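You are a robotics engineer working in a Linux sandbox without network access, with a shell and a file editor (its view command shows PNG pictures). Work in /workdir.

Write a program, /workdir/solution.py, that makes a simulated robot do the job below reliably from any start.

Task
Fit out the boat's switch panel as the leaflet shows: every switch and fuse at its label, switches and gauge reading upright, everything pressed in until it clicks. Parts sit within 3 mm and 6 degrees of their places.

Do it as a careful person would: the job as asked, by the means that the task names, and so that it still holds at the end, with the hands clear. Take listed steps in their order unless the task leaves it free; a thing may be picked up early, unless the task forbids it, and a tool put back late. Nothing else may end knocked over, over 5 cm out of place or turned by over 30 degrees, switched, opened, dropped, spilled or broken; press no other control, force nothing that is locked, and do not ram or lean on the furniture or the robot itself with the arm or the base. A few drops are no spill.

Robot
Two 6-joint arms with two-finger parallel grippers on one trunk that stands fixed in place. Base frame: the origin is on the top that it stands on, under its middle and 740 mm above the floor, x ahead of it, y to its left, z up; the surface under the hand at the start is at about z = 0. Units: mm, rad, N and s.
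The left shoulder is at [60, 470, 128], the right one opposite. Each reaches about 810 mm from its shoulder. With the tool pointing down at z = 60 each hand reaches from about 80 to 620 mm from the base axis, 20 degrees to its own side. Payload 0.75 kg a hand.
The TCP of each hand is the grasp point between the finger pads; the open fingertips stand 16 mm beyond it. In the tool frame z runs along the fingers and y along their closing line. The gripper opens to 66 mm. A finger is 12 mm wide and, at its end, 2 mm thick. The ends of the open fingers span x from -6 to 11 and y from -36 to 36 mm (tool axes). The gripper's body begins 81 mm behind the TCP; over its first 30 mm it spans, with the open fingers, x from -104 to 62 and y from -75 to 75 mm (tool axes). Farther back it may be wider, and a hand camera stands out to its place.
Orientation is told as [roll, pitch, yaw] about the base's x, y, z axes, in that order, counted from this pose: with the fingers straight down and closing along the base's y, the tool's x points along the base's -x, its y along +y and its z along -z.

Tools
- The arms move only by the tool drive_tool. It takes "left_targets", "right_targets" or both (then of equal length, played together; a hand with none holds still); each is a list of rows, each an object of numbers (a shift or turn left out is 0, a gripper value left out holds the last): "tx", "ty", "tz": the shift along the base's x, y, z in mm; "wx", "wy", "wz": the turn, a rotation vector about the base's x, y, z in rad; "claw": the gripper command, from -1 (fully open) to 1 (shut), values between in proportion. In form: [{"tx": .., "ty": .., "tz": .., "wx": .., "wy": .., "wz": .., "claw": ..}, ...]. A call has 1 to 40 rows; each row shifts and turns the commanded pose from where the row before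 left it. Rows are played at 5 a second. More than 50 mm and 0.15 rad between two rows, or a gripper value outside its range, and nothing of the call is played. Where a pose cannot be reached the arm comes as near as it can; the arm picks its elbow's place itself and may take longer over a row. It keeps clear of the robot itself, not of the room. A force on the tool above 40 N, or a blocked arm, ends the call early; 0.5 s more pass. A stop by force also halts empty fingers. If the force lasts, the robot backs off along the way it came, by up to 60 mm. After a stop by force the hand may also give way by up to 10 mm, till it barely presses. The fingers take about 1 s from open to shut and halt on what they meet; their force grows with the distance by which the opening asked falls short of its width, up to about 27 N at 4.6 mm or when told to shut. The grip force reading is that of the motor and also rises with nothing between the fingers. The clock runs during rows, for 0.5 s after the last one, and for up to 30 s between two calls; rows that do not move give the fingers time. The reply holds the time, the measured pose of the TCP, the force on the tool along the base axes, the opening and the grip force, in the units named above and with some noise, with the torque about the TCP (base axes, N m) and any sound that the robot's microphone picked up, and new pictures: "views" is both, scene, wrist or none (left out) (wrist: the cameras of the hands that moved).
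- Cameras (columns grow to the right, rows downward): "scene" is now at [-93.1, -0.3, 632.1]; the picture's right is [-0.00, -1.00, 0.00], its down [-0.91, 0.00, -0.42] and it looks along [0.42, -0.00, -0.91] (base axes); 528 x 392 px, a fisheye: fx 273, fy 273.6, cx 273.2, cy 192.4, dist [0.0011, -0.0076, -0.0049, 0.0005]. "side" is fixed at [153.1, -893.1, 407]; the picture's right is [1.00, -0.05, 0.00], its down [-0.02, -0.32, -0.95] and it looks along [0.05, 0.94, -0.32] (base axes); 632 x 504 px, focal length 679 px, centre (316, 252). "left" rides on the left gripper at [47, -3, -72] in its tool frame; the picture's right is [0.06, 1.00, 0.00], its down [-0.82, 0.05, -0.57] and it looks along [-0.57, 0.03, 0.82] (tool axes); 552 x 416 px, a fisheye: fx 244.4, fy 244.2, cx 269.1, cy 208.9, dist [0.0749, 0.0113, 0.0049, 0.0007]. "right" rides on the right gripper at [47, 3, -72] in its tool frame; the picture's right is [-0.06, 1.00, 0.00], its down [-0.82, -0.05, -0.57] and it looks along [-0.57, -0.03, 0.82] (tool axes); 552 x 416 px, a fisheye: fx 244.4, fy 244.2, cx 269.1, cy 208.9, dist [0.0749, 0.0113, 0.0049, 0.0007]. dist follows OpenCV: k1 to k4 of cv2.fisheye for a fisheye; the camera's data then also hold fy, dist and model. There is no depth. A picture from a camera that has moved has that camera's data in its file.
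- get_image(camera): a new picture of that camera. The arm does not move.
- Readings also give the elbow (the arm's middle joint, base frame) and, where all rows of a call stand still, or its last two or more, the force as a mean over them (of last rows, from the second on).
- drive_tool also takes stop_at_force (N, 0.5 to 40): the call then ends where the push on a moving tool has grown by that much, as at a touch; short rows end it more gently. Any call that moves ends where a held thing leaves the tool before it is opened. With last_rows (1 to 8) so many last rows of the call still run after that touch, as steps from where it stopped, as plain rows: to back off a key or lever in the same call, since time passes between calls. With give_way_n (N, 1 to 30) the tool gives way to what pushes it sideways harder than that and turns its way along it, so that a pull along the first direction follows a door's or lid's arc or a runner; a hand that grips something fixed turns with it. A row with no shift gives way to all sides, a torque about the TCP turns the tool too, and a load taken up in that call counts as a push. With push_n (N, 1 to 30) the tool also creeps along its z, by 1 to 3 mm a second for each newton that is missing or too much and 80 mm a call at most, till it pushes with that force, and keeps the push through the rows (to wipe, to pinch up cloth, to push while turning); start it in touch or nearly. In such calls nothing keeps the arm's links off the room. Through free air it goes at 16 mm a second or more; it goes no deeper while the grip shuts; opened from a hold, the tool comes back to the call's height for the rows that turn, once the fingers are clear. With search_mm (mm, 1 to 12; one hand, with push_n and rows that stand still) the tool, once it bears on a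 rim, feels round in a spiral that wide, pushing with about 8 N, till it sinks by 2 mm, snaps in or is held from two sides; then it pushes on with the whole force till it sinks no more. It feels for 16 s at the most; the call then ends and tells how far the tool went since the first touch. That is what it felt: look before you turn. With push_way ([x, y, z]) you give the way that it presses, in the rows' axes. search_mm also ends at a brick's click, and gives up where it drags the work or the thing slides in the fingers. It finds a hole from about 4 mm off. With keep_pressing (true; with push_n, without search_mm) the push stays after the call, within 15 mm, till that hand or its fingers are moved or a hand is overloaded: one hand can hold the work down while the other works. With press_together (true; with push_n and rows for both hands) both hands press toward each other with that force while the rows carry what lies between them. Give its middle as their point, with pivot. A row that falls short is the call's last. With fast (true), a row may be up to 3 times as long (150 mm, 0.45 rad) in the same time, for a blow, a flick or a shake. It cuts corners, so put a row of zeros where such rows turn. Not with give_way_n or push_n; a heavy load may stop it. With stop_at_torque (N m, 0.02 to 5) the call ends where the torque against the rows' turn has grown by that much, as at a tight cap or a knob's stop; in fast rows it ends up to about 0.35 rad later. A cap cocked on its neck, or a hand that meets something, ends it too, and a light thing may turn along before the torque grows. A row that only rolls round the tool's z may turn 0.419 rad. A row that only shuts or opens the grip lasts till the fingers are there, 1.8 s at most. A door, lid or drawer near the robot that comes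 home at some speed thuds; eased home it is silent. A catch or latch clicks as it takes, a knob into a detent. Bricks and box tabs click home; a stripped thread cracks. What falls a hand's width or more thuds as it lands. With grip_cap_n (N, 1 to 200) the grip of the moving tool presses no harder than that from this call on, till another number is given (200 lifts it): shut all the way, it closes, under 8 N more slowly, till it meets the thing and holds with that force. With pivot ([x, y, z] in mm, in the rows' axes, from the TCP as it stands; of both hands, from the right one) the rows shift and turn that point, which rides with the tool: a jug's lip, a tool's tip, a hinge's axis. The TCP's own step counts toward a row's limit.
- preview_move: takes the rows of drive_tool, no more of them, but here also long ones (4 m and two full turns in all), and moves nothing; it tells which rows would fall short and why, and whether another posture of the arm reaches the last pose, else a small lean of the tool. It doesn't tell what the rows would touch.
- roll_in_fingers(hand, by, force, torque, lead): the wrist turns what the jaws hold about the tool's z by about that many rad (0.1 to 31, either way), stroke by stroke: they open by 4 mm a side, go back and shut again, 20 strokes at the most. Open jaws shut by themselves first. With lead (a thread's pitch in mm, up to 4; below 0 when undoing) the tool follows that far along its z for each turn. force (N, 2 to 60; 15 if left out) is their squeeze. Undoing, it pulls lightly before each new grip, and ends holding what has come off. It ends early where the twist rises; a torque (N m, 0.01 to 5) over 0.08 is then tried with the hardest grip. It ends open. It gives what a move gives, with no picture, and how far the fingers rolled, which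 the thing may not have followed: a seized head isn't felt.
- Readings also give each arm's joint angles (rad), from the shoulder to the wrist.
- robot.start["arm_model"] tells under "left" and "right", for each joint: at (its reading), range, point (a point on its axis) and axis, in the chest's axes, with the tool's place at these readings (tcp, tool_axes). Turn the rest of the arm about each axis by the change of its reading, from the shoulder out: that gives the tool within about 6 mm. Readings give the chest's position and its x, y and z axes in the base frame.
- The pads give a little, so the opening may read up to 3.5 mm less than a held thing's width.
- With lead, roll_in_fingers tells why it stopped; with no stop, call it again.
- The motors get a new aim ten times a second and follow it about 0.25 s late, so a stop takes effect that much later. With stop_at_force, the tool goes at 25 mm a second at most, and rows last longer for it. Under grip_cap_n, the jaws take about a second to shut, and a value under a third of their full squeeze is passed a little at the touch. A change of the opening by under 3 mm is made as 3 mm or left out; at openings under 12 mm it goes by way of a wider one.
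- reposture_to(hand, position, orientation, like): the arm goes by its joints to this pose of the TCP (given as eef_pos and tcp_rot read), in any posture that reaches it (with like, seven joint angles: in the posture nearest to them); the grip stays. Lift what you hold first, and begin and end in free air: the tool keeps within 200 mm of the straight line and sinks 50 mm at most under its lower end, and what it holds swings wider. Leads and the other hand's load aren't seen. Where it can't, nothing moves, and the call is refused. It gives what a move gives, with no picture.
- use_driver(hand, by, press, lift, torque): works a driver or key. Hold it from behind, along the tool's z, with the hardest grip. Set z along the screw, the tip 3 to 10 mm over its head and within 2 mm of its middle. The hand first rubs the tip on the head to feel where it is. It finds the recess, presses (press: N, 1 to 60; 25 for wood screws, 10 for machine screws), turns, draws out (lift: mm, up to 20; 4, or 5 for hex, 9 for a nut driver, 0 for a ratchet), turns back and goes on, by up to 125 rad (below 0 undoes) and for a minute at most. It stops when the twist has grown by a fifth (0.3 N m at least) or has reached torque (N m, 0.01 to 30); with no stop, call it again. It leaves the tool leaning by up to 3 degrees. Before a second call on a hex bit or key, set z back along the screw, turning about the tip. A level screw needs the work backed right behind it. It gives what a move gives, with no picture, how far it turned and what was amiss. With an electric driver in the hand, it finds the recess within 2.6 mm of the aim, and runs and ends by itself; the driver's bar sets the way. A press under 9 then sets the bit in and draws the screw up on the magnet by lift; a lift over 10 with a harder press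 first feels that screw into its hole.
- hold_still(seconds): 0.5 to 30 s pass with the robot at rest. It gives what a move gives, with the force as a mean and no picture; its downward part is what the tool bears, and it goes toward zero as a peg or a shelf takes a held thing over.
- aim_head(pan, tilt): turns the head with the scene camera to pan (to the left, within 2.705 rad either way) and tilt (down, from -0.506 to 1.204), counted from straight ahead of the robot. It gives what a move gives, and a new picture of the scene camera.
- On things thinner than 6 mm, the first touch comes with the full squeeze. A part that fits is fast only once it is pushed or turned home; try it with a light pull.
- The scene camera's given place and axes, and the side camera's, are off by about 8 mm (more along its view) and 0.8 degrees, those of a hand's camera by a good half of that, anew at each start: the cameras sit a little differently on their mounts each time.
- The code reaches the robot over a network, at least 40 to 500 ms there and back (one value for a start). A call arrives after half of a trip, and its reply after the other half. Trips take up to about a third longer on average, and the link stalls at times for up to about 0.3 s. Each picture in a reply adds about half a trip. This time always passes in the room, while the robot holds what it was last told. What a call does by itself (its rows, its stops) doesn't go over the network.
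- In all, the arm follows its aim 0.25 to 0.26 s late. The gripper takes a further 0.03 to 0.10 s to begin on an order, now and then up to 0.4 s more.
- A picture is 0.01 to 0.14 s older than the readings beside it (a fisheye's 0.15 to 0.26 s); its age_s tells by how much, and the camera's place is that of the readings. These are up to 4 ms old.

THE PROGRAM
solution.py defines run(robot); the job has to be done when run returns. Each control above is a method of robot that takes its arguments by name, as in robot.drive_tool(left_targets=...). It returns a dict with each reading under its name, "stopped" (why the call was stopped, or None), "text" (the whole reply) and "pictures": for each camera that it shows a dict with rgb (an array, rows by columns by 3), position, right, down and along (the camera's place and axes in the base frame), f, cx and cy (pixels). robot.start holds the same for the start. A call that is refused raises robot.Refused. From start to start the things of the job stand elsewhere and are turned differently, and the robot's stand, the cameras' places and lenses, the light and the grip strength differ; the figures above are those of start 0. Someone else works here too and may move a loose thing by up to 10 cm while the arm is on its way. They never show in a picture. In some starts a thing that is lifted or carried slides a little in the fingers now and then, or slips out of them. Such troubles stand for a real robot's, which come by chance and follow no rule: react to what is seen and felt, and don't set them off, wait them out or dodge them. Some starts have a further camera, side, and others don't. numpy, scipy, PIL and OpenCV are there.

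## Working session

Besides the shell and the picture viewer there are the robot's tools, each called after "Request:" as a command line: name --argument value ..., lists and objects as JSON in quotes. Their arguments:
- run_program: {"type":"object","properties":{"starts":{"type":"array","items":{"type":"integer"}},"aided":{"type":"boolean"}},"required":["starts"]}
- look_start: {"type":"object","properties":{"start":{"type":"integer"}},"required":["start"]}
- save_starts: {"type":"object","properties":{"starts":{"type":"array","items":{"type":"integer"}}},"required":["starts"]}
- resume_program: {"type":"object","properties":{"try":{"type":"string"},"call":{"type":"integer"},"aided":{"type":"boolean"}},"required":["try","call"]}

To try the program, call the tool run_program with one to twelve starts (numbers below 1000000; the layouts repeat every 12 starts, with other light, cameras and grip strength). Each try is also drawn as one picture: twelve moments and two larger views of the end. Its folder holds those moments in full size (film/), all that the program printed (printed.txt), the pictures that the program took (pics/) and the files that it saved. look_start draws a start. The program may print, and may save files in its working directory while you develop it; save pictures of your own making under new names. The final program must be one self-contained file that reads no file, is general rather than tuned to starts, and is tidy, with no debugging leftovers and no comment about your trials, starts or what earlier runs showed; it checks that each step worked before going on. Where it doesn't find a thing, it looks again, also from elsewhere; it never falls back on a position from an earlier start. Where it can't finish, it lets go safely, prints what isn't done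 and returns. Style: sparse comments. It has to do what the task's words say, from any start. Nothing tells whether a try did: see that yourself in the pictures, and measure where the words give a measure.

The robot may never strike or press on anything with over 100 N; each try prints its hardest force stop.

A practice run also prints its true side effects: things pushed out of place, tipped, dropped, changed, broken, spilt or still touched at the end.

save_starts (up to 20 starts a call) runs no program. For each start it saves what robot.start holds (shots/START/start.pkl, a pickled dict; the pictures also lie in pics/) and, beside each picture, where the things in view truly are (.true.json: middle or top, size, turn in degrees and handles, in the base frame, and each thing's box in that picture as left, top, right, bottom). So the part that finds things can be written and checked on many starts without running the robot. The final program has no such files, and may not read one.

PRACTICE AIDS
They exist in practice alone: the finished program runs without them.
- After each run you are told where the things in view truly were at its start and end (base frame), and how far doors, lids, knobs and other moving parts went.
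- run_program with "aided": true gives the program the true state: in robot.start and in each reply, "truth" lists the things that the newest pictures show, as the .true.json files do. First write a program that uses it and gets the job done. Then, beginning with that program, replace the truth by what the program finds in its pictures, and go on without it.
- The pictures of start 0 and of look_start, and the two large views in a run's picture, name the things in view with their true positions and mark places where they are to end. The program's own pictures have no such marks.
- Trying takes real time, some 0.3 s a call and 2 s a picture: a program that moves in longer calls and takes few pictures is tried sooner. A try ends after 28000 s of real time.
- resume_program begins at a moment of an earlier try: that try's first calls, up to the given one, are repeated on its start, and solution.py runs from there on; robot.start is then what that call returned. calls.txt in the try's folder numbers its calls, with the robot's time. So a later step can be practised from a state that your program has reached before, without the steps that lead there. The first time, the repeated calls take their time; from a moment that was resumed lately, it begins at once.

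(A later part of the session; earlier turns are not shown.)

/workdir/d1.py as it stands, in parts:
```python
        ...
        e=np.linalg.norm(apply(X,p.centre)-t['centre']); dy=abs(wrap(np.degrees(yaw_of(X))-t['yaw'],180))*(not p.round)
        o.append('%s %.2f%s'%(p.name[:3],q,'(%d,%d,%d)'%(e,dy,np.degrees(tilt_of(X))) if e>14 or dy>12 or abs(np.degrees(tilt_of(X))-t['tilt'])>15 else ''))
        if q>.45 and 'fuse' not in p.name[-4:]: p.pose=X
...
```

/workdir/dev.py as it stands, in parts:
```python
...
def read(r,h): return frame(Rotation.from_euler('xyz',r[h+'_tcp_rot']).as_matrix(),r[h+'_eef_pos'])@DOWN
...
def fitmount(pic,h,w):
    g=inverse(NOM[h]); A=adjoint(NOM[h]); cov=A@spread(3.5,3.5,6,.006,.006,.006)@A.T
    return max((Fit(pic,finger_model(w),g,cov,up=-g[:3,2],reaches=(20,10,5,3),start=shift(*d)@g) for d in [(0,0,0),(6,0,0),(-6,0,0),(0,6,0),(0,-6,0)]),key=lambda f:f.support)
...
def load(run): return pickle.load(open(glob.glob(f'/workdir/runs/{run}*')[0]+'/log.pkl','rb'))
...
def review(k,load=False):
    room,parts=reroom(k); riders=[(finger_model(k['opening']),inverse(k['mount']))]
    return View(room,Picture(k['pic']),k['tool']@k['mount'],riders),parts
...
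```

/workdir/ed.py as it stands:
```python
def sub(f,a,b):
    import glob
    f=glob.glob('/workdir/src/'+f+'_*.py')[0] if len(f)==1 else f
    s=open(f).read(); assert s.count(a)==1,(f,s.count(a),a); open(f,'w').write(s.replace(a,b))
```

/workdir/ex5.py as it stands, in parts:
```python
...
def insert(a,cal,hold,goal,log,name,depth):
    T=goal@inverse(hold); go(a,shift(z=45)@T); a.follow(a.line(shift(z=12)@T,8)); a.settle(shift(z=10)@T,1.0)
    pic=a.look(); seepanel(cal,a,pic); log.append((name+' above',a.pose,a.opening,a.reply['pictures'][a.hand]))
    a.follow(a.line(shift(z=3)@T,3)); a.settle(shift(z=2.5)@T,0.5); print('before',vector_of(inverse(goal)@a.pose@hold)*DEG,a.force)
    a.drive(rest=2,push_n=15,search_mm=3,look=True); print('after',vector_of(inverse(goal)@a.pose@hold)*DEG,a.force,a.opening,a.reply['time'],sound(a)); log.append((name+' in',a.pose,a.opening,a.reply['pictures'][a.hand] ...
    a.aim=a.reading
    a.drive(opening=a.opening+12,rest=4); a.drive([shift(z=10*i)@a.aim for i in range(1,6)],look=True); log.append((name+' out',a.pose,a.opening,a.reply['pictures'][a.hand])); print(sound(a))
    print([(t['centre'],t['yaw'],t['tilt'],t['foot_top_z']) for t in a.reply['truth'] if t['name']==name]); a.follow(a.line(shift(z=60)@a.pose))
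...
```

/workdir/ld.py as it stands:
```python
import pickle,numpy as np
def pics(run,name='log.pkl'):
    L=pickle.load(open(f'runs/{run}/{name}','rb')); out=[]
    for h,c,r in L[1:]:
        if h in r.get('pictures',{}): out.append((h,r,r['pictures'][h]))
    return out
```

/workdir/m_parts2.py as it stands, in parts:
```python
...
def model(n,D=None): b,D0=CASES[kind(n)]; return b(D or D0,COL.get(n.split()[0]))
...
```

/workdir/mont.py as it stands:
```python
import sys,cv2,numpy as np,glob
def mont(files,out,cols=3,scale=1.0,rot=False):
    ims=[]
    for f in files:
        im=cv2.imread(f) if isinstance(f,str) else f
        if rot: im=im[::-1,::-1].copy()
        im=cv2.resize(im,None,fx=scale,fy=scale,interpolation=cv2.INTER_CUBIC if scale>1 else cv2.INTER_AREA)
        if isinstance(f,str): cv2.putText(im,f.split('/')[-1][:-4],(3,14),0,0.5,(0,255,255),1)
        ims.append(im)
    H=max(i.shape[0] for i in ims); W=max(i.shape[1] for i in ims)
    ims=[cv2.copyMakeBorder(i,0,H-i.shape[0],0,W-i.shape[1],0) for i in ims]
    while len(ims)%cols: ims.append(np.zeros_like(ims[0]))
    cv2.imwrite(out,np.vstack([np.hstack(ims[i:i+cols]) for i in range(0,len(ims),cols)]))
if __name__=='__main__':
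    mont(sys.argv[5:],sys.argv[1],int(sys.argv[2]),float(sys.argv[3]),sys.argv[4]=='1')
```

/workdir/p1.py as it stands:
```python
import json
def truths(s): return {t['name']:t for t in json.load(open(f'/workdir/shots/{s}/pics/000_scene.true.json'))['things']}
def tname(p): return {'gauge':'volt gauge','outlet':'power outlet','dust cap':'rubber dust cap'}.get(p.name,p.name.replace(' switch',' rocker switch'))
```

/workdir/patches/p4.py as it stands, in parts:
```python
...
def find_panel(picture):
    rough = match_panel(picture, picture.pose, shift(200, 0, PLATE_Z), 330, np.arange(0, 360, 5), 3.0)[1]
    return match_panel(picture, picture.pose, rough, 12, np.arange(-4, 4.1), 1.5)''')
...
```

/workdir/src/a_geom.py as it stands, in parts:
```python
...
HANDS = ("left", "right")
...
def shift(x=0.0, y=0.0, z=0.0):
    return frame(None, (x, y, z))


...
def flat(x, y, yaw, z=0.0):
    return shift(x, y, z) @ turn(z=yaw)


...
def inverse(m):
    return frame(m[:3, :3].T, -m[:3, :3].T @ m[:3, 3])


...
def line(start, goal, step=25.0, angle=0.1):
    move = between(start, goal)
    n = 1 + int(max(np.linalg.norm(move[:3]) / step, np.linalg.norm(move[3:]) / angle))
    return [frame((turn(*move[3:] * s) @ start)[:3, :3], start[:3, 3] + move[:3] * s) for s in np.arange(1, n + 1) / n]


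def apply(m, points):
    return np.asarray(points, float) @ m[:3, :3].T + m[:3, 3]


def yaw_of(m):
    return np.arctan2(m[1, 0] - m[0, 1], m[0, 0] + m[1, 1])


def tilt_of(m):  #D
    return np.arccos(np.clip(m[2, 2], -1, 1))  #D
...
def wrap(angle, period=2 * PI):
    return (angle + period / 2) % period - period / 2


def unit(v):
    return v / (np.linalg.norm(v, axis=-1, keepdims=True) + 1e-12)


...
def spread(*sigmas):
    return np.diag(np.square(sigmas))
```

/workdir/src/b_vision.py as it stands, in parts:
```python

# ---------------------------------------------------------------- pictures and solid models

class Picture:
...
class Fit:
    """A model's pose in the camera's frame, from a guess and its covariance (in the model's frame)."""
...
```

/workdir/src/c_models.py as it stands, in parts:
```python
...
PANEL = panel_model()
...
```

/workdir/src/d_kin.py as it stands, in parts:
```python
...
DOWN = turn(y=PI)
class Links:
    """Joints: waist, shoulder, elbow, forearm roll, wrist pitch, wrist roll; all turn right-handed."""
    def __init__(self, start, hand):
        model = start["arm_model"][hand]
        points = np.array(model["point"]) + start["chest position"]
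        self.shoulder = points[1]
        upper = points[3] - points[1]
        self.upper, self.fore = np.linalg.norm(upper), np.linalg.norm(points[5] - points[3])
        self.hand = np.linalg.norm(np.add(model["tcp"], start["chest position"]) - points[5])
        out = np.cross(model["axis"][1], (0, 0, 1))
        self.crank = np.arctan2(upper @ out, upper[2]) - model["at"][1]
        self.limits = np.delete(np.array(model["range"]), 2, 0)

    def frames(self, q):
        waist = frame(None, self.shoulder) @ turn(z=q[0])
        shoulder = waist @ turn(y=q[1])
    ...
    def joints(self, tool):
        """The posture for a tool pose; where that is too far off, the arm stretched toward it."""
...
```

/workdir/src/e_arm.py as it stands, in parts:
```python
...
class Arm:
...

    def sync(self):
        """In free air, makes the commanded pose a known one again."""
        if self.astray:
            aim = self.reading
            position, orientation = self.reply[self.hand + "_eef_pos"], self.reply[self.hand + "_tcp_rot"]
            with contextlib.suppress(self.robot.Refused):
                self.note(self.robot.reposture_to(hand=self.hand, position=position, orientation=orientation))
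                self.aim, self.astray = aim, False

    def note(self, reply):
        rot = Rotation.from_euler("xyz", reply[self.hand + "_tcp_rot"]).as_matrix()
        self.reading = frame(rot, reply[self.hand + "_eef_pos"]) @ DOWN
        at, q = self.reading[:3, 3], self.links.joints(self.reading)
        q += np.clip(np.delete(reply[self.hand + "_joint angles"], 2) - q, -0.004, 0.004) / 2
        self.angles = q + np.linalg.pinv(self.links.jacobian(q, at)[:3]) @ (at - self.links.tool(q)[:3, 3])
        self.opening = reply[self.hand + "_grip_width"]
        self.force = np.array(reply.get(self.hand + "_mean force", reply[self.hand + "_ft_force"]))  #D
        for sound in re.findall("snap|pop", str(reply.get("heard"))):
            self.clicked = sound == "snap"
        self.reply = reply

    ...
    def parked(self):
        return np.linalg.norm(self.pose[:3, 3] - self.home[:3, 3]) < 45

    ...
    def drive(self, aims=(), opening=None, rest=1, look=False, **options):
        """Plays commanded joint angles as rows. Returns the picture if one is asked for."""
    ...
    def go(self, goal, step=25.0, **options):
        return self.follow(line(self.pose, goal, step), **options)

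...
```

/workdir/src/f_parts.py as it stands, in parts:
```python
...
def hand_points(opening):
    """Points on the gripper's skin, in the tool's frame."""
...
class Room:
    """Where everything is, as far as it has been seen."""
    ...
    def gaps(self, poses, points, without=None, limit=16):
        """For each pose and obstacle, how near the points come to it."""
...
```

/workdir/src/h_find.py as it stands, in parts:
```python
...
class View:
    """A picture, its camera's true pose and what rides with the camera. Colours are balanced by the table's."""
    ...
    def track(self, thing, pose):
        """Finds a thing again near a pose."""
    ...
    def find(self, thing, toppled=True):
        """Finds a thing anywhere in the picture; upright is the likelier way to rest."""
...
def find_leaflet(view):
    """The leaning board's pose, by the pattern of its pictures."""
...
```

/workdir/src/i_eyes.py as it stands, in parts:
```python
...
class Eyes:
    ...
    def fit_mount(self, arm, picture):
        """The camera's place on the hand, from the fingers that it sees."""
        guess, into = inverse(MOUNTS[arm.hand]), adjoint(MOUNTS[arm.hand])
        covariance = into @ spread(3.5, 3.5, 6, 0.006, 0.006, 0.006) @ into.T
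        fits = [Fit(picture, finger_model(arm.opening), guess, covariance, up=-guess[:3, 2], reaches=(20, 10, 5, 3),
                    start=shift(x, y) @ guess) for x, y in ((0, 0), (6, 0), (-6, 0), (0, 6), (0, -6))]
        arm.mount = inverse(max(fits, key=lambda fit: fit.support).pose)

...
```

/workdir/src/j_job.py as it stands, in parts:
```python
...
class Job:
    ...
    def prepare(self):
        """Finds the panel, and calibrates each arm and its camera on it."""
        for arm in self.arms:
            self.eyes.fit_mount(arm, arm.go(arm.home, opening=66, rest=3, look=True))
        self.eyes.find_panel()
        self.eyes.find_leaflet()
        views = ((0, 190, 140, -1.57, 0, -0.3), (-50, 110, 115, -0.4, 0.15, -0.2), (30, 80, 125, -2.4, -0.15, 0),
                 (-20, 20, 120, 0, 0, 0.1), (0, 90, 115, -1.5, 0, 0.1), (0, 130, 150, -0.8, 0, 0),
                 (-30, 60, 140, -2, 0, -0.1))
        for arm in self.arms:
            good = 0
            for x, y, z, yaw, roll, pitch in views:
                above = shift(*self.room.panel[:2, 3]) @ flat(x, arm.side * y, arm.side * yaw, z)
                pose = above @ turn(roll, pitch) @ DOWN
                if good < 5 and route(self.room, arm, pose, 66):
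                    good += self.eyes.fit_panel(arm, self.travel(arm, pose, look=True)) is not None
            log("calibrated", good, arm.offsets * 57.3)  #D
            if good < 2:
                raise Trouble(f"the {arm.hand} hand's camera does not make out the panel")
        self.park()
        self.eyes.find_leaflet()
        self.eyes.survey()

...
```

```bash
cd /workdir && export OMP_NUM_THREADS=1 && cat > patches/q1.py <<'EOF'
from ed import sub
sub('d','''        self.limits = np.delete(np.array(model["range"]), 2, 0)
''','''        self.limits = np.delete(np.array(model["range"]), 2, 0)
        mirror = np.sign(model["axis"][0][2])
        self.signs = np.array([mirror, 1, 1, mirror, 1, mirror])  # of the robot's own readings
''')
sub('e','''np.delete(reply[self.hand + "_joint angles"], 2) - q,''','''np.delete(reply[self.hand + "_joint angles"], 2) * self.links.signs - q,''')
import re
s=open('/workdir/src/e_arm.py').read()
a=s.index('    def sync(self):'); b=s.index('    def note(self')
s=s[:a]+'''    def repose(self, aim):
        """Goes to a pose by the joints, with the elbow up. The commanded pose is a known one afterwards."""
        like = np.insert(self.links.joints(aim) * self.links.signs, 2, 0)
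        orientation = Rotation.from_matrix((aim @ inverse(DOWN))[:3, :3]).as_euler("xyz")
        with contextlib.suppress(self.robot.Refused):
            self.note(self.robot.reposture_to(hand=self.hand, position=aim[:3, 3].tolist(),
                                              orientation=orientation.tolist(), like=like.tolist()))
            self.aim, self.astray = aim, False

    def sync(self):
        """In free air, takes up a known command. A stretched arm draws in, lest its elbow fold the wrong way."""
        if self.astray:
            aim = self.reading
            while self.links.joints(aim)[2] - self.links.crank < 0.6:
                aim = shift(*3 * unit((self.links.shoulder - aim[:3, 3])[:2])) @ aim
            self.repose(aim)

'''+s[b:]
open('/workdir/src/e_arm.py','w').write(s)
sub('j','''            self.eyes.fit_mount(arm, arm.go(arm.home, opening=66, rest=3, look=True))
''','''            arm.go(arm.home, opening=66)
            if not arm.parked():
                arm.repose(arm.home)
            self.eyes.fit_mount(arm, arm.drive(rest=2, look=True))
''')
EOF
PYTHONPATH=. python3 patches/q1.py && ./build.sh && cat > t_st.py <<'EOF'
from dev import *
import os
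from p1 import truths
rows=[]
for s in sorted(map(int,os.listdir('shots'))):
    S=pickle.load(open(f'shots/{s}/start.pkl','rb')); T=truths(s)
    room=Room([(60,470,128),(60,-470,128)]); room.panel=shift(200,0,48); t=T.get('switch panel leaflet')
    if t: room.leaflet=flat(*t['centre'][:2],np.radians(t['yaw']))@shift(y=-96.5)
    for h in HANDS:
        L=Links(S,h); R=read(S,h); q=np.delete(S[h+'_joint angles'],2)*L.signs; side=np.sign(L.shoulder[1]); aim=R
        while L.joints(aim)[2]-L.crank<0.6: aim=shift(*3*unit((L.shoulder-aim[:3,3])[:2]))@aim
        home=flat(250,430*side,-0.3*side,200)@DOWN; way=[aim]+line(aim,home)
        g=room.gaps(way,hand_points(66),None,200); Q=np.array([L.joints(p) for p in way])
        rows.append((s,side,*R[:3,3],q[2],q[4],np.abs(L.joints(R)-q).max(),np.linalg.norm((aim-R)[:3,3]),g[0].min(),g.min(),np.abs(np.diff(Q,axis=0)).max(),min(map(L.slack,way))))
A=np.array(rows); print('s side x y z q2 q4 dIK pulled gap0 gapmin step slack'); print(A.min(0)); print(A.max(0)); print(A[np.argsort(A[:,5])[:6]]); print(A[np.argsort(A[:,10])[:4]])
EOF
python3 t_st.py
```

```text
1979 solution.py
s side x y z q2 q4 dIK pulled gap0 gapmin step slack
[   0.     -1.    266.9  -455.2   202.7     0.18    1.49    0.      0.     27.85   24.8     0.08    0.26]
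[339.     1.   423.5  470.5  335.1    1.86   2.11   0.02  33.   200.    69.61   0.2    0.68]
[[213.    -1.   352.7  -31.2  209.4    0.18   2.11   0.01  33.   144.03  69.61   0.19   0.32]
 [ 11.     1.   288.3   -1.   226.2    0.27   2.07   0.02  33.   153.01  69.61   0.18   0.32]
 [318.    -1.   351.3  -35.1  227.2    0.27   2.06   0.02  33.   162.34  69.61   0.19   0.32]
 [332.     1.   351.    36.3  226.5    0.33   2.04   0.01  30.    97.95  69.61   0.19   0.3 ]
 [330.    -1.   351.6  -36.2  227.2    0.33   2.04   0.    30.   162.78  69.61   0.19   0.3 ]
 [ 40.     1.   350.1   36.   226.6    0.34   2.03   0.01  30.   134.31  69.61   0.19   0.31]]
[[317.     1.   345.7   66.6  226.9    0.78   1.83   0.     3.    28.15  24.8    0.2    0.31]
 [  5.     1.   346.5   62.1  226.6    0.73   1.85   0.     6.    27.85  24.87   0.19   0.3 ]
 [305.     1.   346.9   60.7  226.9    0.72   1.86   0.01   9.    28.18  25.12   0.2    0.32]
 [325.     1.   348.7   49.8  226.5    0.6    1.91   0.    18.    31.1   30.69   0.19   0.31]]
```

```bash
cd /workdir && export OMP_NUM_THREADS=1 && cat > d3.py <<'EOF'
from dev import *
from p1 import truths,tname
for s in map(int,sys.argv[1:]):
    S=pickle.load(open(f'shots/{s}/start.pkl','rb')); T=truths(s); room=Room([(60,470,128),(60,-470,128)]); pic=Picture(S['pictures']['scene'])
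    ps,room.panel=find_panel(pic); f=Fit(pic,PANEL,inverse(pic.pose)@room.panel,spread(15,15,15,.015,.015,.015)); v=View(room,pic,room.panel@inverse(f.pose))
    sc,L=find_leaflet(v); room.leaflet=L; o=['panel %.2f q %.2f yaw %d leaf %.2f'%(ps,f.quality,np.degrees(yaw_of(room.panel)),sc)]
    for h in HANDS:
        m=fitmount(Picture(S['pictures'][h]),h,S[h+'_grip_width']); o.append('m%.2f'%m.quality)
    for p in [room.stand]+room.parts[:5]+room.parts[10:]:
        q,X=v.find(p); t=T.get(tname(p))
        if X is None or t is None: o.append(p.name[:3]+(' NONE' if t else ' hid')); continue
        e=np.linalg.norm(apply(X,p.centre)-t['centre']); dy=abs(wrap(np.degrees(yaw_of(X))-t['yaw'],180))*(not p.round)
        bad=e>30 or dy>12 or abs(np.degrees(tilt_of(X))-t['tilt'])>15
        if bad or q<(0.45 if p is room.stand else 0.6): o.append('%s %.2f%s'%(p.name[:3],q,'(%d,%d,%d)'%(e,dy,np.degrees(tilt_of(X))) if bad else ''))
        if q>.45: p.pose=X
    print(s,' '.join(o),flush=True)
EOF
(python3 d3.py $(seq 300 319) > v/o1.txt 2>&1 &  python3 d3.py $(seq 320 339) > v/o2.txt 2>&1; wait); cat v/o1.txt v/o2.txt | cut -c1-200
```

```text
300 panel 0.85 q 0.87 yaw -91 leaf 0.85 m0.89 m0.88
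301 panel 0.86 q 0.87 yaw -90 leaf 0.83 m0.93 m0.87
302 panel 0.79 q 0.85 yaw -90 leaf 0.55 m0.89 m0.91
303 panel 0.82 q 0.81 yaw -92 leaf 0.60 m0.82 m0.88
304 panel 0.82 q 0.85 yaw -90 leaf 0.55 m0.91 m0.92
305 panel 0.86 q 0.89 yaw -90 leaf 0.74 m0.92 m0.82
306 panel 0.80 q 0.83 yaw 90 leaf 0.24 m0.96 m0.95
307 panel 0.81 q 0.87 yaw -90 leaf 0.72 m0.89 m0.92
308 panel 0.85 q 0.86 yaw -90 leaf 0.61 m0.86 m0.97
309 panel 0.79 q 0.84 yaw 89 leaf 0.45 m0.97 m0.94
310 panel 0.84 q 0.87 yaw -90 leaf 0.86 m0.95 m0.92
311 panel 0.85 q 0.85 yaw -90 leaf 0.64 m0.87 m0.93
312 panel 0.85 q 0.88 yaw -90 leaf 0.60 m0.94 m0.93
313 panel 0.86 q 0.87 yaw -90 leaf 0.70 m0.88 m0.87
314 panel 0.78 q 0.86 yaw -90 leaf 0.60 m0.90 m0.93
315 panel 0.82 q 0.81 yaw -90 leaf 0.61 m0.85 m0.86
316 panel 0.81 q 0.85 yaw -90 leaf 0.53 m0.89 m0.91
317 panel 0.86 q 0.89 yaw -90 leaf 0.71 m0.86 m0.94
318 panel 0.81 q 0.85 yaw 90 leaf 0.53 m0.95 m0.96
319 panel 0.85 q 0.87 yaw -89 leaf 0.84 m0.85 m0.91
320 panel 0.83 q 0.83 yaw -90 leaf 0.62 m0.90 m0.86
321 panel 0.79 q 0.81 yaw 91 leaf 0.34 m0.94 m0.95
322 panel 0.85 q 0.87 yaw -90 leaf 0.64 m0.91 m0.92
323 panel 0.82 q 0.85 yaw -90 leaf 0.61 m0.84 m0.94
324 panel 0.84 q 0.87 yaw -90 leaf 0.87 m0.93 m0.87
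325 panel 0.79 q 0.86 yaw -90 leaf 0.71 m0.89 m0.84
326 panel 0.83 q 0.86 yaw -90 leaf 0.54 m0.93 m0.95
327 panel 0.84 q 0.84 yaw -91 leaf 0.65 m0.78 m0.86
328 panel 0.78 q 0.86 yaw -90 leaf 0.55 m0.88 m0.85 out 0.64(18,0,0)
329 panel 0.86 q 0.86 yaw -90 leaf 0.60 m0.95 m0.84
330 panel 0.82 q 0.85 yaw 91 leaf 0.50 m0.93 m0.93
331 panel 0.84 q 0.87 yaw -89 leaf 0.81 m0.91 m0.85
332 panel 0.84 q 0.84 yaw -90 leaf 0.65 m0.85 m0.90
333 panel 0.79 q 0.82 yaw 91 leaf 0.42 m0.89 m0.94
334 panel 0.85 q 0.88 yaw -90 leaf 0.63 m0.93 m0.92
335 panel 0.78 q 0.86 yaw -90 leaf 0.75 m0.85 m0.91
336 panel 0.83 q 0.83 yaw -90 leaf 0.88 m0.91 m0.86
337 panel 0.85 q 0.89 yaw -91 leaf 0.60 m0.87 m0.92
338 panel 0.84 q 0.85 yaw -91 leaf 0.58 m0.87 m0.95
339 panel 0.82 q 0.87 yaw -89 leaf 0.68 m0.84 m0.87
```

```bash
cd /workdir && export OMP_NUM_THREADS=1 && cat > b2.py <<'EOF'
from dev import *
n=0
for run in sys.argv[1:]:
    for k in load(run):
        if k['tag']!='pre' or 'fuse' in k['part']: continue
        v,parts=review(k); p=parts[k['part']]
        if p.pose is None: continue
        s,X=v.track(p,p.pose)
        if not p.upright and p.name=='outlet':
            up=flat(*apply(p.pose,p.centre)[:2],0); print(run,'lying %.2f as upright %.2f'%(s,v.track(p,up)[0]))
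        elif s<0.8:
            n+=1; s2,Y=v.find(p)
            d=np.linalg.norm(apply(X,p.centre)-apply(Y,p.centre)) if Y is not None else -1
            if Y is not None and s2>s-0.08 and (d>2 or abs(X[2,2]-Y[2,2])>.1): print(run,p.name,'track %.2f find %.2f off %.1f tilt %d'%(s,s2,d,np.degrees(tilt_of(Y))))
print(n)
EOF
(python3 b2.py 030_start14 030_start16 030_start19 030_start26 031_start102 031_start103 031_start104 031_start105 031_start106 > v/o1.txt 2>&1 & python3 b2.py 031_start107 031_start108 031_start109 031_start111 032_start100 032_start101 032_start112 032_start116 032_start117 032_start123 > v/o2.txt 2>&1; wait); cat v/o1.txt v/o2.txt
```

```text
030_start16 lying 0.98 as upright 0.39
030_start16 lying 0.98 as upright 0.42
030_start16 lying 0.93 as upright 0.39
030_start16 lying 0.94 as upright 0.23
030_start16 lying 0.86 as upright 0.23
031_start103 yellow switch track -0.40 find 0.28 off 72.9 tilt 0
031_start105 gauge track 0.79 find 0.75 off 3.8 tilt 0
40
032_start100 lying 0.97 as upright 0.33
032_start100 lying 0.96 as upright 0.43
032_start100 lying 0.95 as upright 0.43
032_start100 lying 0.94 as upright 0.23
032_start100 lying 0.77 as upright 0.31
032_start112 lying 0.97 as upright 0.36
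032_start112 lying 0.97 as upright 0.44
032_start112 lying 0.96 as upright 0.46
032_start112 lying 0.94 as upright 0.23
032_start112 lying 0.74 as upright 0.21
41
```

```bash
cd /workdir && cat build.sh && ./build.sh && wc -l solution.py && ls runs | tail -3
```

```text
#!/bin/bash
cd /workdir
if [ "$1" = final ]; then cat src/[a-j]_*.py | grep -v '#D$' > solution.py; else cat src/[a-j]_*.py debug.py > solution.py; fi
python3 -c "import ast;ast.parse(open('solution.py').read())" && wc -l solution.py
1979 solution.py
1979 solution.py
036_start213
036_start214
036_start215
```

```bash
cd /workdir && cat src/e_arm.py
```

```text
# ---------------------------------------------------------------- moving an arm

MOUNTS = {"left": pose_of([48.5, -3.4, -71.5, -0.4885, -0.4617, 1.4589]),
          "right": pose_of([48.7, 3.0, -72.3, -0.4666, -0.4979, 1.5727])}
ROW = ("tx", "ty", "tz", "wx", "wy", "wz")
STIFFNESS = np.array([43, 260, 250, 10, 37, 10]) * 1e3  # N mm per rad
RUN_UP = np.array([5, 6, 6, 9, 9, 9]) * 1e-3  # rad
JOINTS = np.arange(6)


class Arm:
    """Poses are where the tool truly is: the joints' readings plus their calibrated offsets."""

    def __init__(self, robot, hand):
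        self.robot, self.hand = robot, hand
        self.links = Links(robot.start, hand)
        self.offsets, self.mount, self.other, self.clicked = np.zeros(6), MOUNTS[hand], None, False
        self.lags = np.array([[-0.5, -26, -17, 0, 0, -0.5], [0.5, -2, -5, 0, 3.5, 0.5]]) * 1e-3  # turning back, forth
        self.vague, self.reach = np.ones((2, 6)), 390.0
        self.part = self.width = None  # what it holds, and the fingers' gap on it
        self.hold = self.settled = None  # that part's pose in the tool's frame: now, and as it came to rest there
        self.side = np.sign(self.links.shoulder[1])
        self.home = flat(250, 430 * self.side, -0.3 * self.side, 200) @ DOWN
        self.note(robot.start)
        self.aim, self.astray = self.reading, True
        self.sync()

    def repose(self, aim):
        """Goes to a pose by the joints, with the elbow up. The commanded pose is a known one afterwards."""
        like = np.insert(self.links.joints(aim) * self.links.signs, 2, 0)
        orientation = Rotation.from_matrix((aim @ inverse(DOWN))[:3, :3]).as_euler("xyz")
        with contextlib.suppress(self.robot.Refused):
            self.note(self.robot.reposture_to(hand=self.hand, position=aim[:3, 3].tolist(),
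                                              orientation=orientation.tolist(), like=like.tolist()))
            self.aim, self.astray = aim, False

    def sync(self):
        """In free air, takes up a known command. A stretched arm draws in, lest its elbow fold the wrong way."""
        if self.astray:
            aim = self.reading
            while self.links.joints(aim)[2] - self.links.crank < 0.6:
                aim = shift(*3 * unit((self.links.shoulder - aim[:3, 3])[:2])) @ aim
            self.repose(aim)

    def note(self, reply):
        rot = Rotation.from_euler("xyz", reply[self.hand + "_tcp_rot"]).as_matrix()
        self.reading = frame(rot, reply[self.hand + "_eef_pos"]) @ DOWN
        at, q = self.reading[:3, 3], self.links.joints(self.reading)
        q += np.clip(np.delete(reply[self.hand + "_joint angles"], 2) * self.links.signs - q, -0.004, 0.004) / 2
        self.angles = q + np.linalg.pinv(self.links.jacobian(q, at)[:3]) @ (at - self.links.tool(q)[:3, 3])
        self.opening = reply[self.hand + "_grip_width"]
        self.force = np.array(reply.get(self.hand + "_mean force", reply[self.hand + "_ft_force"]))  #D
        for sound in re.findall("snap|pop", str(reply.get("heard"))):
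            self.clicked = sound == "snap"
        self.reply = reply

    @property
    def pose(self):
        return self.links.tool(self.angles + self.offsets)

    @property
    def camera(self):
        return self.pose @ self.mount

    def parked(self):
        return np.linalg.norm(self.pose[:3, 3] - self.home[:3, 3]) < 45

    def fingers(self):
        return finger_model(self.opening), inverse(self.mount)

    def drive(self, aims=(), opening=None, rest=1, look=False, **options):
        """Plays commanded joint angles as rows. Returns the picture if one is asked for."""
        rows = []
        for aim in map(self.links.tool, aims):
            move = between(self.aim, aim)
            n = 1 + int(max(np.linalg.norm(move[:3]) / 48, np.linalg.norm(move[3:]) / 0.145))
            rows += [dict(zip(ROW, (move / n).tolist()))] * n
            self.aim = aim
        rows += [{}] * rest
        if opening is not None:
            rows = [dict(row, claw=float(np.clip(1 - opening / 33, -1, 1))) for row in rows]
        while rows:
            part, rows = rows[:40], rows[40:]
            self.note(self.robot.drive_tool(**{self.hand + "_targets": part}, **options,
                                            views="wrist" if look and not rows else "none"))
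            if self.reply["stopped"]:
                self.aim, self.astray = self.links.tool(self.angles + self.lags.mean(0)), True
                break
        if look:
            return Picture(self.reply["pictures"][self.hand]) if self.hand in self.reply["pictures"] else self.look()

    def look(self):
        return self.drive(look=True)

    def learn(self, moved):
        """Takes in how far the joints that have just turned freely came to rest from their commands."""
        side, sure = (moved > 0).astype(int), np.abs(moved) > 0.003
        gain = sure * self.vague[side, JOINTS] / (1 + self.vague[side, JOINTS])
        news = gain * np.clip(self.links.joints(self.aim) - self.angles - self.lags[side, JOINTS], -0.01, 0.01)
        alike = np.array([1, 0, 0.2, 1, 1, 1])
        self.lags[side, JOINTS] += news
        self.lags[1 - side, JOINTS] += alike * news
        band, scale = self.lags[1] - self.lags[0], self.reach / 390
        plausible = np.clip(band, (0, 0.016 * scale, 0.008, 0, 0, 0), (1, 0.04 * scale, 0.026, 1, 1, 1))
        self.lags[1 - side, JOINTS] += sure * (2 * side - 1) * (band - plausible)
        self.vague[side, JOINTS] *= 1 - gain
        self.vague[1 - side, JOINTS] *= 1 - alike * gain
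        self.vague += 0.01

    def follow(self, poses, free=True, **options):
        """Moves through true poses, each joint led by the lag that friction gives it."""
        first = last = self.angles
        lag, aims, way = self.links.joints(self.aim) - first, [], np.zeros(6)
        for pose in poses:
            q = self.links.joints(pose) - self.offsets
            share = np.clip(np.abs(q - last) / 0.002, 0, 1)
            reach = np.linalg.norm((pose[:3, 3] - self.links.shoulder)[:2])
            self.lags[0, 1] -= 7e-5 * (reach - self.reach)  # the farther out, the harder the shoulder lifts
            self.reach = reach
            lag = lag + share * (np.where(q > last, self.lags[1], self.lags[0]) - lag)
            way = (q - last) + way * (way * (q - last) > 0)
            aims.append(q + lag)
            last = q
        picture = self.drive(aims, **options)
        self.vague = np.minimum(self.vague + 3 * np.abs(last - first).max(), 1.5)
        if free and not self.reply["stopped"]:
            self.learn(way * (np.abs(way) > 0.012))
        return picture

    def go(self, goal, step=25.0, **options):
        return self.follow(line(self.pose, goal, step), **options)

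    def allows(self, poses):
        """Asks the robot whether it can follow these poses."""
        last, rows = self.aim, []
        for pose in poses[::-(1 + len(poses) // 40)][::-1]:
            aim = self.links.tool(self.links.joints(pose) - self.offsets)
            rows.append(dict(zip(ROW, between(last, aim).tolist())))
            last = aim
        try:
            return "every row is in reach" in self.robot.preview_move(**{self.hand + "_targets": rows})["text"]
        except self.robot.Refused:
            return False

    def reaches(self, pose, above=65):
        """Whether it can come down on a pose. While the other arm is in the way, the robot cannot tell."""
        way = sweep(self, raised(self.pose, 120), shift(z=above) @ pose) + [shift(z=z) @ pose for z in (above / 2, -8)]
        return not self.other.parked() or self.allows(way)

    def relax(self, **options):
        """Takes the strain out of the joints, so that they do not creep."""
        return self.drive([self.angles + self.lags.mean(0)], **options)

    def step(self, change, **options):
        """Turns joints by small angles. As they stick, the light ones take a run-up and the shoulder lifts first."""
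        before, rest, wanted = self.angles, self.lags.mean(0), self.angles + change
        short = (change != 0) & (np.abs(change) < 0.008)
        way = np.where(short & np.isin(JOINTS, (1, 2)), 1, np.sign(change))
        run_up = short * (way * RUN_UP - (way != np.sign(change)) * change)
        lag = np.where(way == 0, rest, self.lags[(way > 0).astype(int), JOINTS])
        back = before - run_up + np.where(short, self.lags[(way < 0).astype(int), JOINTS], rest)
        self.drive([back, back] * int(short.any()) + [wanted + lag], **options)
        if not self.reply["stopped"]:
            self.learn(np.where(short, way, change))

    def settle(self, goal, within=1.0, tries=6):
        """Closes in on a nearby pose, to within so many mm at the fingertips."""
        wanted = self.links.joints(goal) - self.offsets
        for attempt in range(tries + 1):
            error = wanted - self.angles
            slopes = self.links.jacobian(self.angles, apply(self.pose, (0, 0, 25))) * np.repeat([1, 60], 3)[:, None]
            miss, shares = np.linalg.norm(slopes @ error), np.abs(error) * np.linalg.norm(slopes, axis=0)
            if miss < within or attempt == tries or self.reply["stopped"]:
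                return miss
            self.step(error * (shares > min(0.6 * within, 0.7 * shares.max())))

    def trim(self, point, target, within=0.25, tries=12):
        """Aims the wrist so that lowering the shoulder alone brings a point of the tool onto a target."""
        for attempt in range(tries + 1):
            at = apply(self.pose, point)
            slopes = self.links.jacobian(self.angles + self.offsets, at)[:3]
            change = np.zeros(6)
            change[[1, 3, 4]] = np.linalg.solve(slopes[:, [1, 3, 4]], target - at)
            change[1] = 0
            off = np.abs(change) * np.linalg.norm(slopes[:2], axis=0)
            wrong = off > within * (1 + attempt / tries)
            if not wrong.any() or attempt == tries or self.reply["stopped"]:
                return np.linalg.norm(off)
            self.step(change * wrong)

    def dip(self, depth, beyond=0.0):
        """Lowers the hand by the shoulder alone, by so many mm and an angle beyond."""
        lever = -self.links.jacobian(self.angles, self.pose[:3, 3])[2, 1]
        q, change = self.angles + self.lags.mean(0), depth / lever + beyond
        q[1] = self.angles[1] + self.lags[1, 1]
        self.drive([q + (JOINTS == 1) * change * share for share in (0.6, 0.85, 1)])

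    def bear(self, pose, point, forces, **options):
        """Holds a pose while a point of the tool exerts one force after the other."""
        q = self.links.joints(pose) - self.offsets
        strains = np.asarray(forces) @ self.links.jacobian(q, apply(self.links.tool(q), point))[:3] / STIFFNESS
        lags = self.lags.mean(0) + np.clip(strains / 0.004, -1, 1) * (self.lags[1] - self.lags[0]) / 2
        self.drive(q + lags + strains, **options)


class Calibration:
    """The panel's place, the joints' offsets and the cameras' mounts that best explain the views of the panel."""

    def __init__(self, arms, panel):
        self.arms, self.guess, self.panel, self.views = arms, panel, panel, []
        self.mounts = [arm.mount for arm in arms]
        each = [0.025, 0.008, 0.008, 0.05, 0.04, 0.05, 0.3, 0.2, 0.4, 0.002, 0.0025, 0.001]
        self.prior = np.linalg.inv(spread(12, 12, 0.15, 0.0005, 0.0005, 0.025, *each * len(arms)))
        self.state, self.covariance = np.zeros(len(self.prior)), np.linalg.inv(self.prior)

    def slopes(self, arm, angles):
        """The camera's pose, and how each unknown moves it against the panel."""
        k, into = 6 + 12 * self.arms.index(arm), adjoint(inverse(self.panel))
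        tool = arm.links.tool(angles + arm.offsets)
        slopes = np.zeros((6, len(self.state)))
        slopes[:, :6] = -np.eye(6)
        slopes[:, k:k + 6] = into @ arm.links.jacobian(angles + arm.offsets, np.zeros(3))
        slopes[:, k + 6:k + 12] = into @ adjoint(tool)
        return tool @ arm.mount, slopes

    def doubt(self, arm):
        slopes = self.slopes(arm, arm.angles)[1]
        return slopes @ self.covariance @ slopes.T

    def add(self, arm, fit):
        to_tool = adjoint(inverse(fit.pose) @ inverse(arm.mount))
        noise = 3 * np.linalg.inv(fit.information + 1e-6 * np.eye(6))
        noise += to_tool @ spread(0.2, 0.2, 0.2, 0.001, 0.001, 0.001) @ to_tool.T
        self.views.append((arm, arm.angles, fit.pose, np.linalg.inv(noise)))
        for step in range(3):
            normal, pull = self.prior.copy(), -self.prior @ self.state
            for viewer, angles, seen, weight in self.views:
                camera, slopes = self.slopes(viewer, angles)
                error = vector_of(inverse(self.panel) @ camera @ seen)
                if step:
                    weight = weight / (1 + error @ weight @ error / 25)
                normal += slopes.T @ weight @ slopes
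                pull -= slopes.T @ weight @ error
            self.covariance = np.linalg.inv(normal)
            self.state += self.covariance @ pull
            self.panel = self.guess @ pose_of(self.state[:6])
            for each, mount, own in zip(self.arms, self.mounts, self.state[6:].reshape(-1, 12)):
                each.offsets, each.mount = own[:6].copy(), pose_of(own[6:]) @ mount
```

Request:
run_program --starts '[213,318,328,332]'

```text
start 213: the program ran to its end; ended at 1017 s after 560 calls; force stops 0; side effects: none; picture: runs/040_start213/film.png
truly, at the start (base frame, mm): red rocker switch middle [190.0, -283.0, 18.0], turned 91.0 degrees; white rocker switch middle [305.0, -112.0, 18.0], turned 109.0 degrees; blue rocker switch middle [180.0, -233.0, 18.0], turned 122.0 degrees; green rocker switch middle [229.0, -107.0, 18.0], turned 103.0 degrees; yellow rocker switch middle [87.0, -226.0, 18.0], turned 63.0 degrees; orange fuse middle [174.0, 188.0, 17.0], turned 96.0 degrees; purple fuse middle [106.0, 181.0, 17.0], turned 96.0 degrees; red fuse middle [241.0, 196.0, 17.0], turned 96.0 degrees; yellow fuse middle [140.0, 185.0, 17.0], turned 96.0 degrees; blue fuse middle [208.0, 192.0, 17.0], turned 96.0 degrees; volt gauge middle [200.0, 267.0, 17.0], turned 64.0 degrees; power outlet middle [-5.0, 226.0, 20.0], turned 124.0 degrees; rubber dust cap middle [85.0, 267.0, 12.0], turned 70.0 degrees; fuse stand middle [174.0, 188.0, 7.0], turned -174.0 degrees
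truly, at the end (base frame, mm): red rocker switch middle [125.0, -122.0, 46.0], turned 90.0 degrees; white rocker switch middle [125.0, -80.0, 46.0], turned 90.0 degrees; blue rocker switch middle [125.0, -38.0, 46.0], turned 90.0 degrees; green rocker switch middle [125.0, 4.0, 46.0], turned 90.0 degrees; yellow rocker switch middle [125.0, 46.0, 46.0], turned 90.0 degrees; orange fuse middle [167.0, -122.0, 59.0], turned 90.0 degrees; purple fuse middle [167.0, -80.0, 59.0], turned 90.0 degrees; red fuse middle [167.0, -38.0, 59.0], turned 90.0 degrees; yellow fuse middle [167.0, 4.0, 59.0], turned 90.0 degrees; blue fuse middle [167.0, 46.0, 59.0], turned 89.0 degrees; volt gauge middle [106.0, 98.0, 41.0], turned 90.0 degrees; power outlet middle [164.0, 98.0, 38.0], turned -87.0 degrees; rubber dust cap middle [164.0, 98.0, 61.0], turned -64.0 degrees; fuse stand middle [173.0, 189.0, 7.0], turned -173.0 degrees; motor rotor middle [115.0, 790.0, 50.0], turned 100.0 degrees

start 318: the program ran to its end; ended at 924 s after 594 calls; force stops 0; side effects: none; picture: runs/040_start318/film.png
truly, at the start (base frame, mm): red rocker switch middle [291.0, -181.0, 18.0], turned 69.0 degrees; white rocker switch middle [214.0, -262.0, 18.0], turned 69.0 degrees; blue rocker switch middle [67.0, -305.0, 18.0], turned 83.0 degrees; green rocker switch middle [220.0, -199.0, 18.0], turned 110.0 degrees; yellow rocker switch middle [3.0, -138.0, 18.0], turned 111.0 degrees; orange fuse middle [221.0, 201.0, 17.0], turned 82.0 degrees; purple fuse middle [154.0, 210.0, 17.0], turned 82.0 degrees; red fuse middle [289.0, 192.0, 17.0], turned 82.0 degrees; yellow fuse middle [188.0, 206.0, 17.0], turned 82.0 degrees; blue fuse middle [255.0,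 196.0, 17.0], turned 82.0 degrees; volt gauge middle [78.0, 225.0, 17.0], turned 135.0 degrees; power outlet middle [163.0, 285.0, 20.0], turned 61.0 degrees; rubber dust cap middle [10.0, 252.0, 12.0], turned 60.0 degrees; fuse stand middle [221.0, 201.0, 7.0], turned 172.0 degrees
truly, at the end (base frame, mm): red rocker switch middle [125.0, -122.0, 46.0], turned 90.0 degrees; white rocker switch middle [125.0, -80.0, 46.0], turned 90.0 degrees; blue rocker switch middle [125.0, -38.0, 46.0], turned 90.0 degrees; green rocker switch middle [125.0, 4.0, 46.0], turned 90.0 degrees; yellow rocker switch middle [125.0, 46.0, 46.0], turned 90.0 degrees; orange fuse middle [167.0, -122.0, 59.0], turned 90.0 degrees; purple fuse middle [167.0, -80.0, 59.0], turned 90.0 degrees; red fuse middle [167.0, -38.0, 59.0], turned 90.0 degrees; yellow fuse middle [167.0, 4.0, 59.0], turned 90.0 degrees; blue fuse middle [167.0, 46.0, 59.0], turned 90.0 degrees; volt gauge middle [106.0, 98.0, 41.0], turned 90.0 degrees; power outlet middle [164.0, 98.0, 38.0], turned 63.0 degrees; rubber dust cap middle [164.0, 98.0, 61.0], turned -179.0 degrees; fuse stand middle [218.0, 201.0, 7.0], turned 171.0 degrees; motor rotor middle [115.0, 790.0, 50.0], turned 100.0 degrees

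start 328: the program ran to its end; ended at 1078 s after 720 calls; force stops 0; side effects: none; picture: runs/040_start328/film.png
truly, at the start (base frame, mm): red rocker switch middle [62.0, 230.0, 18.0], turned -123.0 degrees; white rocker switch middle [73.0, 99.0, 18.0], turned -129.0 degrees; blue rocker switch middle [301.0, 117.0, 18.0], turned -80.0 degrees; green rocker switch middle [204.0, 139.0, 18.0], turned -85.0 degrees; yellow rocker switch middle [384.0, 163.0, 18.0], turned -98.0 degrees; orange fuse middle [275.0, -236.0, 17.0], turned -93.0 degrees; purple fuse middle [343.0, -239.0, 17.0], turned -93.0 degrees; red fuse middle [207.0, -232.0, 17.0], turned -93.0 degrees; yellow fuse middle [309.0, -237.0, 17.0], turned -93.0 degrees; blue fuse middle [241.0, -234.0, 17.0], turned -93.0 degrees; volt gauge middle [42.0, -247.0, 17.0], turned -49.0 degrees; power outlet middle [156.0, -345.0, 17.0], turned -51.0 degrees; rubber dust cap middle [415.0, -318.0, 12.0], turned -99.0 degrees; switch panel leaflet middle [545.0, 28.0, 133.0], turned -96.0 degrees; fuse stand middle [275.0, -236.0, 7.0], turned -3.0 degrees
truly, at the end (base frame, mm): red rocker switch middle [225.0, 72.0, 46.0], turned -90.0 degrees; white rocker switch middle [225.0, 30.0, 46.0], turned -90.0 degrees; blue rocker switch middle [225.0, -12.0, 46.0], turned -90.0 degrees; green rocker switch middle [225.0, -54.0, 46.0], turned -90.0 degrees; yellow rocker switch middle [225.0, -96.0, 46.0], turned -90.0 degrees; orange fuse middle [183.0, 72.0, 60.0], turned -90.0 degrees; purple fuse middle [183.0, 30.0, 59.0], turned -90.0 degrees; red fuse middle [183.0, -12.0, 59.0], turned -90.0 degrees; yellow fuse middle [183.0, -54.0, 59.0], turned -90.0 degrees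; blue fuse middle [183.0, -96.0, 59.0], turned -90.0 degrees; volt gauge middle [244.0, -148.0, 41.0], turned -91.0 degrees; power outlet middle [186.0, -148.0, 38.0], turned 15.0 degrees; rubber dust cap middle [186.0, -148.0, 61.0], turned 96.0 degrees; fuse stand middle [275.0, -236.0, 7.0], turned -3.0 degrees; motor rotor middle [235.0, -840.0, 50.0], turned -80.0 degrees

start 332: the program ran to its end; ended at 1107 s after 661 calls; force stops 0; side effects: none; picture: runs/040_start332/film.png
truly, at the start (base frame, mm): red rocker switch middle [24.0, 207.0, 18.0], turned -68.0 degrees; white rocker switch middle [23.0, 146.0, 18.0], turned -94.0 degrees; blue rocker switch middle [107.0, 245.0, 18.0], turned -109.0 degrees; green rocker switch middle [185.0, 216.0, 18.0], turned -108.0 degrees; yellow rocker switch middle [294.0, 97.0, 18.0], turned -57.0 degrees; orange fuse middle [207.0, -195.0, 17.0], turned -99.0 degrees; purple fuse middle [274.0, -206.0, 17.0], turned -99.0 degrees; red fuse middle [140.0, -184.0, 17.0], turned -99.0 degrees; yellow fuse middle [240.0, -200.0, 17.0], turned -99.0 degrees; blue fuse middle [173.0, -189.0, 17.0], turned -99.0 degrees; volt gauge middle [61.0, -169.0, 17.0], turned -70.0 degrees; power outlet middle [54.0, -269.0, 20.0], turned -62.0 degrees; rubber dust cap middle [136.0, -333.0, 12.0], turned -95.0 degrees; switch panel leaflet middle [497.0, -37.0, 133.0], turned -97.0 degrees; fuse stand middle [207.0, -195.0, 7.0], turned -9.0 degrees
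truly, at the end (base frame, mm): red rocker switch middle [175.0, 122.0, 46.0], turned -90.0 degrees; white rocker switch middle [175.0, 80.0, 46.0], turned -90.0 degrees; blue rocker switch middle [175.0, 38.0, 46.0], turned -90.0 degrees; green rocker switch middle [175.0, -4.0, 46.0], turned -90.0 degrees; yellow rocker switch middle [175.0, -46.0, 46.0], turned -90.0 degrees; orange fuse middle [133.0, 122.0, 59.0], turned -90.0 degrees; purple fuse middle [133.0, 80.0, 59.0], turned -90.0 degrees; red fuse middle [133.0, 38.0, 59.0], turned -90.0 degrees; yellow fuse middle [133.0, -4.0, 59.0], turned -91.0 degrees; blue fuse middle [133.0, -46.0, 59.0], turned -91.0 degrees; volt gauge middle [194.0, -98.0, 41.0], turned -90.0 degrees; power outlet middle [136.0, -98.0, 38.0], turned 88.0 degrees; rubber dust cap middle [136.0, -98.0, 61.0], turned 40.0 degrees; fuse stand middle [207.0, -194.0, 7.0], turned -10.0 degrees; motor rotor middle [185.0, -790.0, 50.0], turned -80.0 degrees; rotor holder middle [185.0, -820.0, 10.0], turned -90.0 degrees
```

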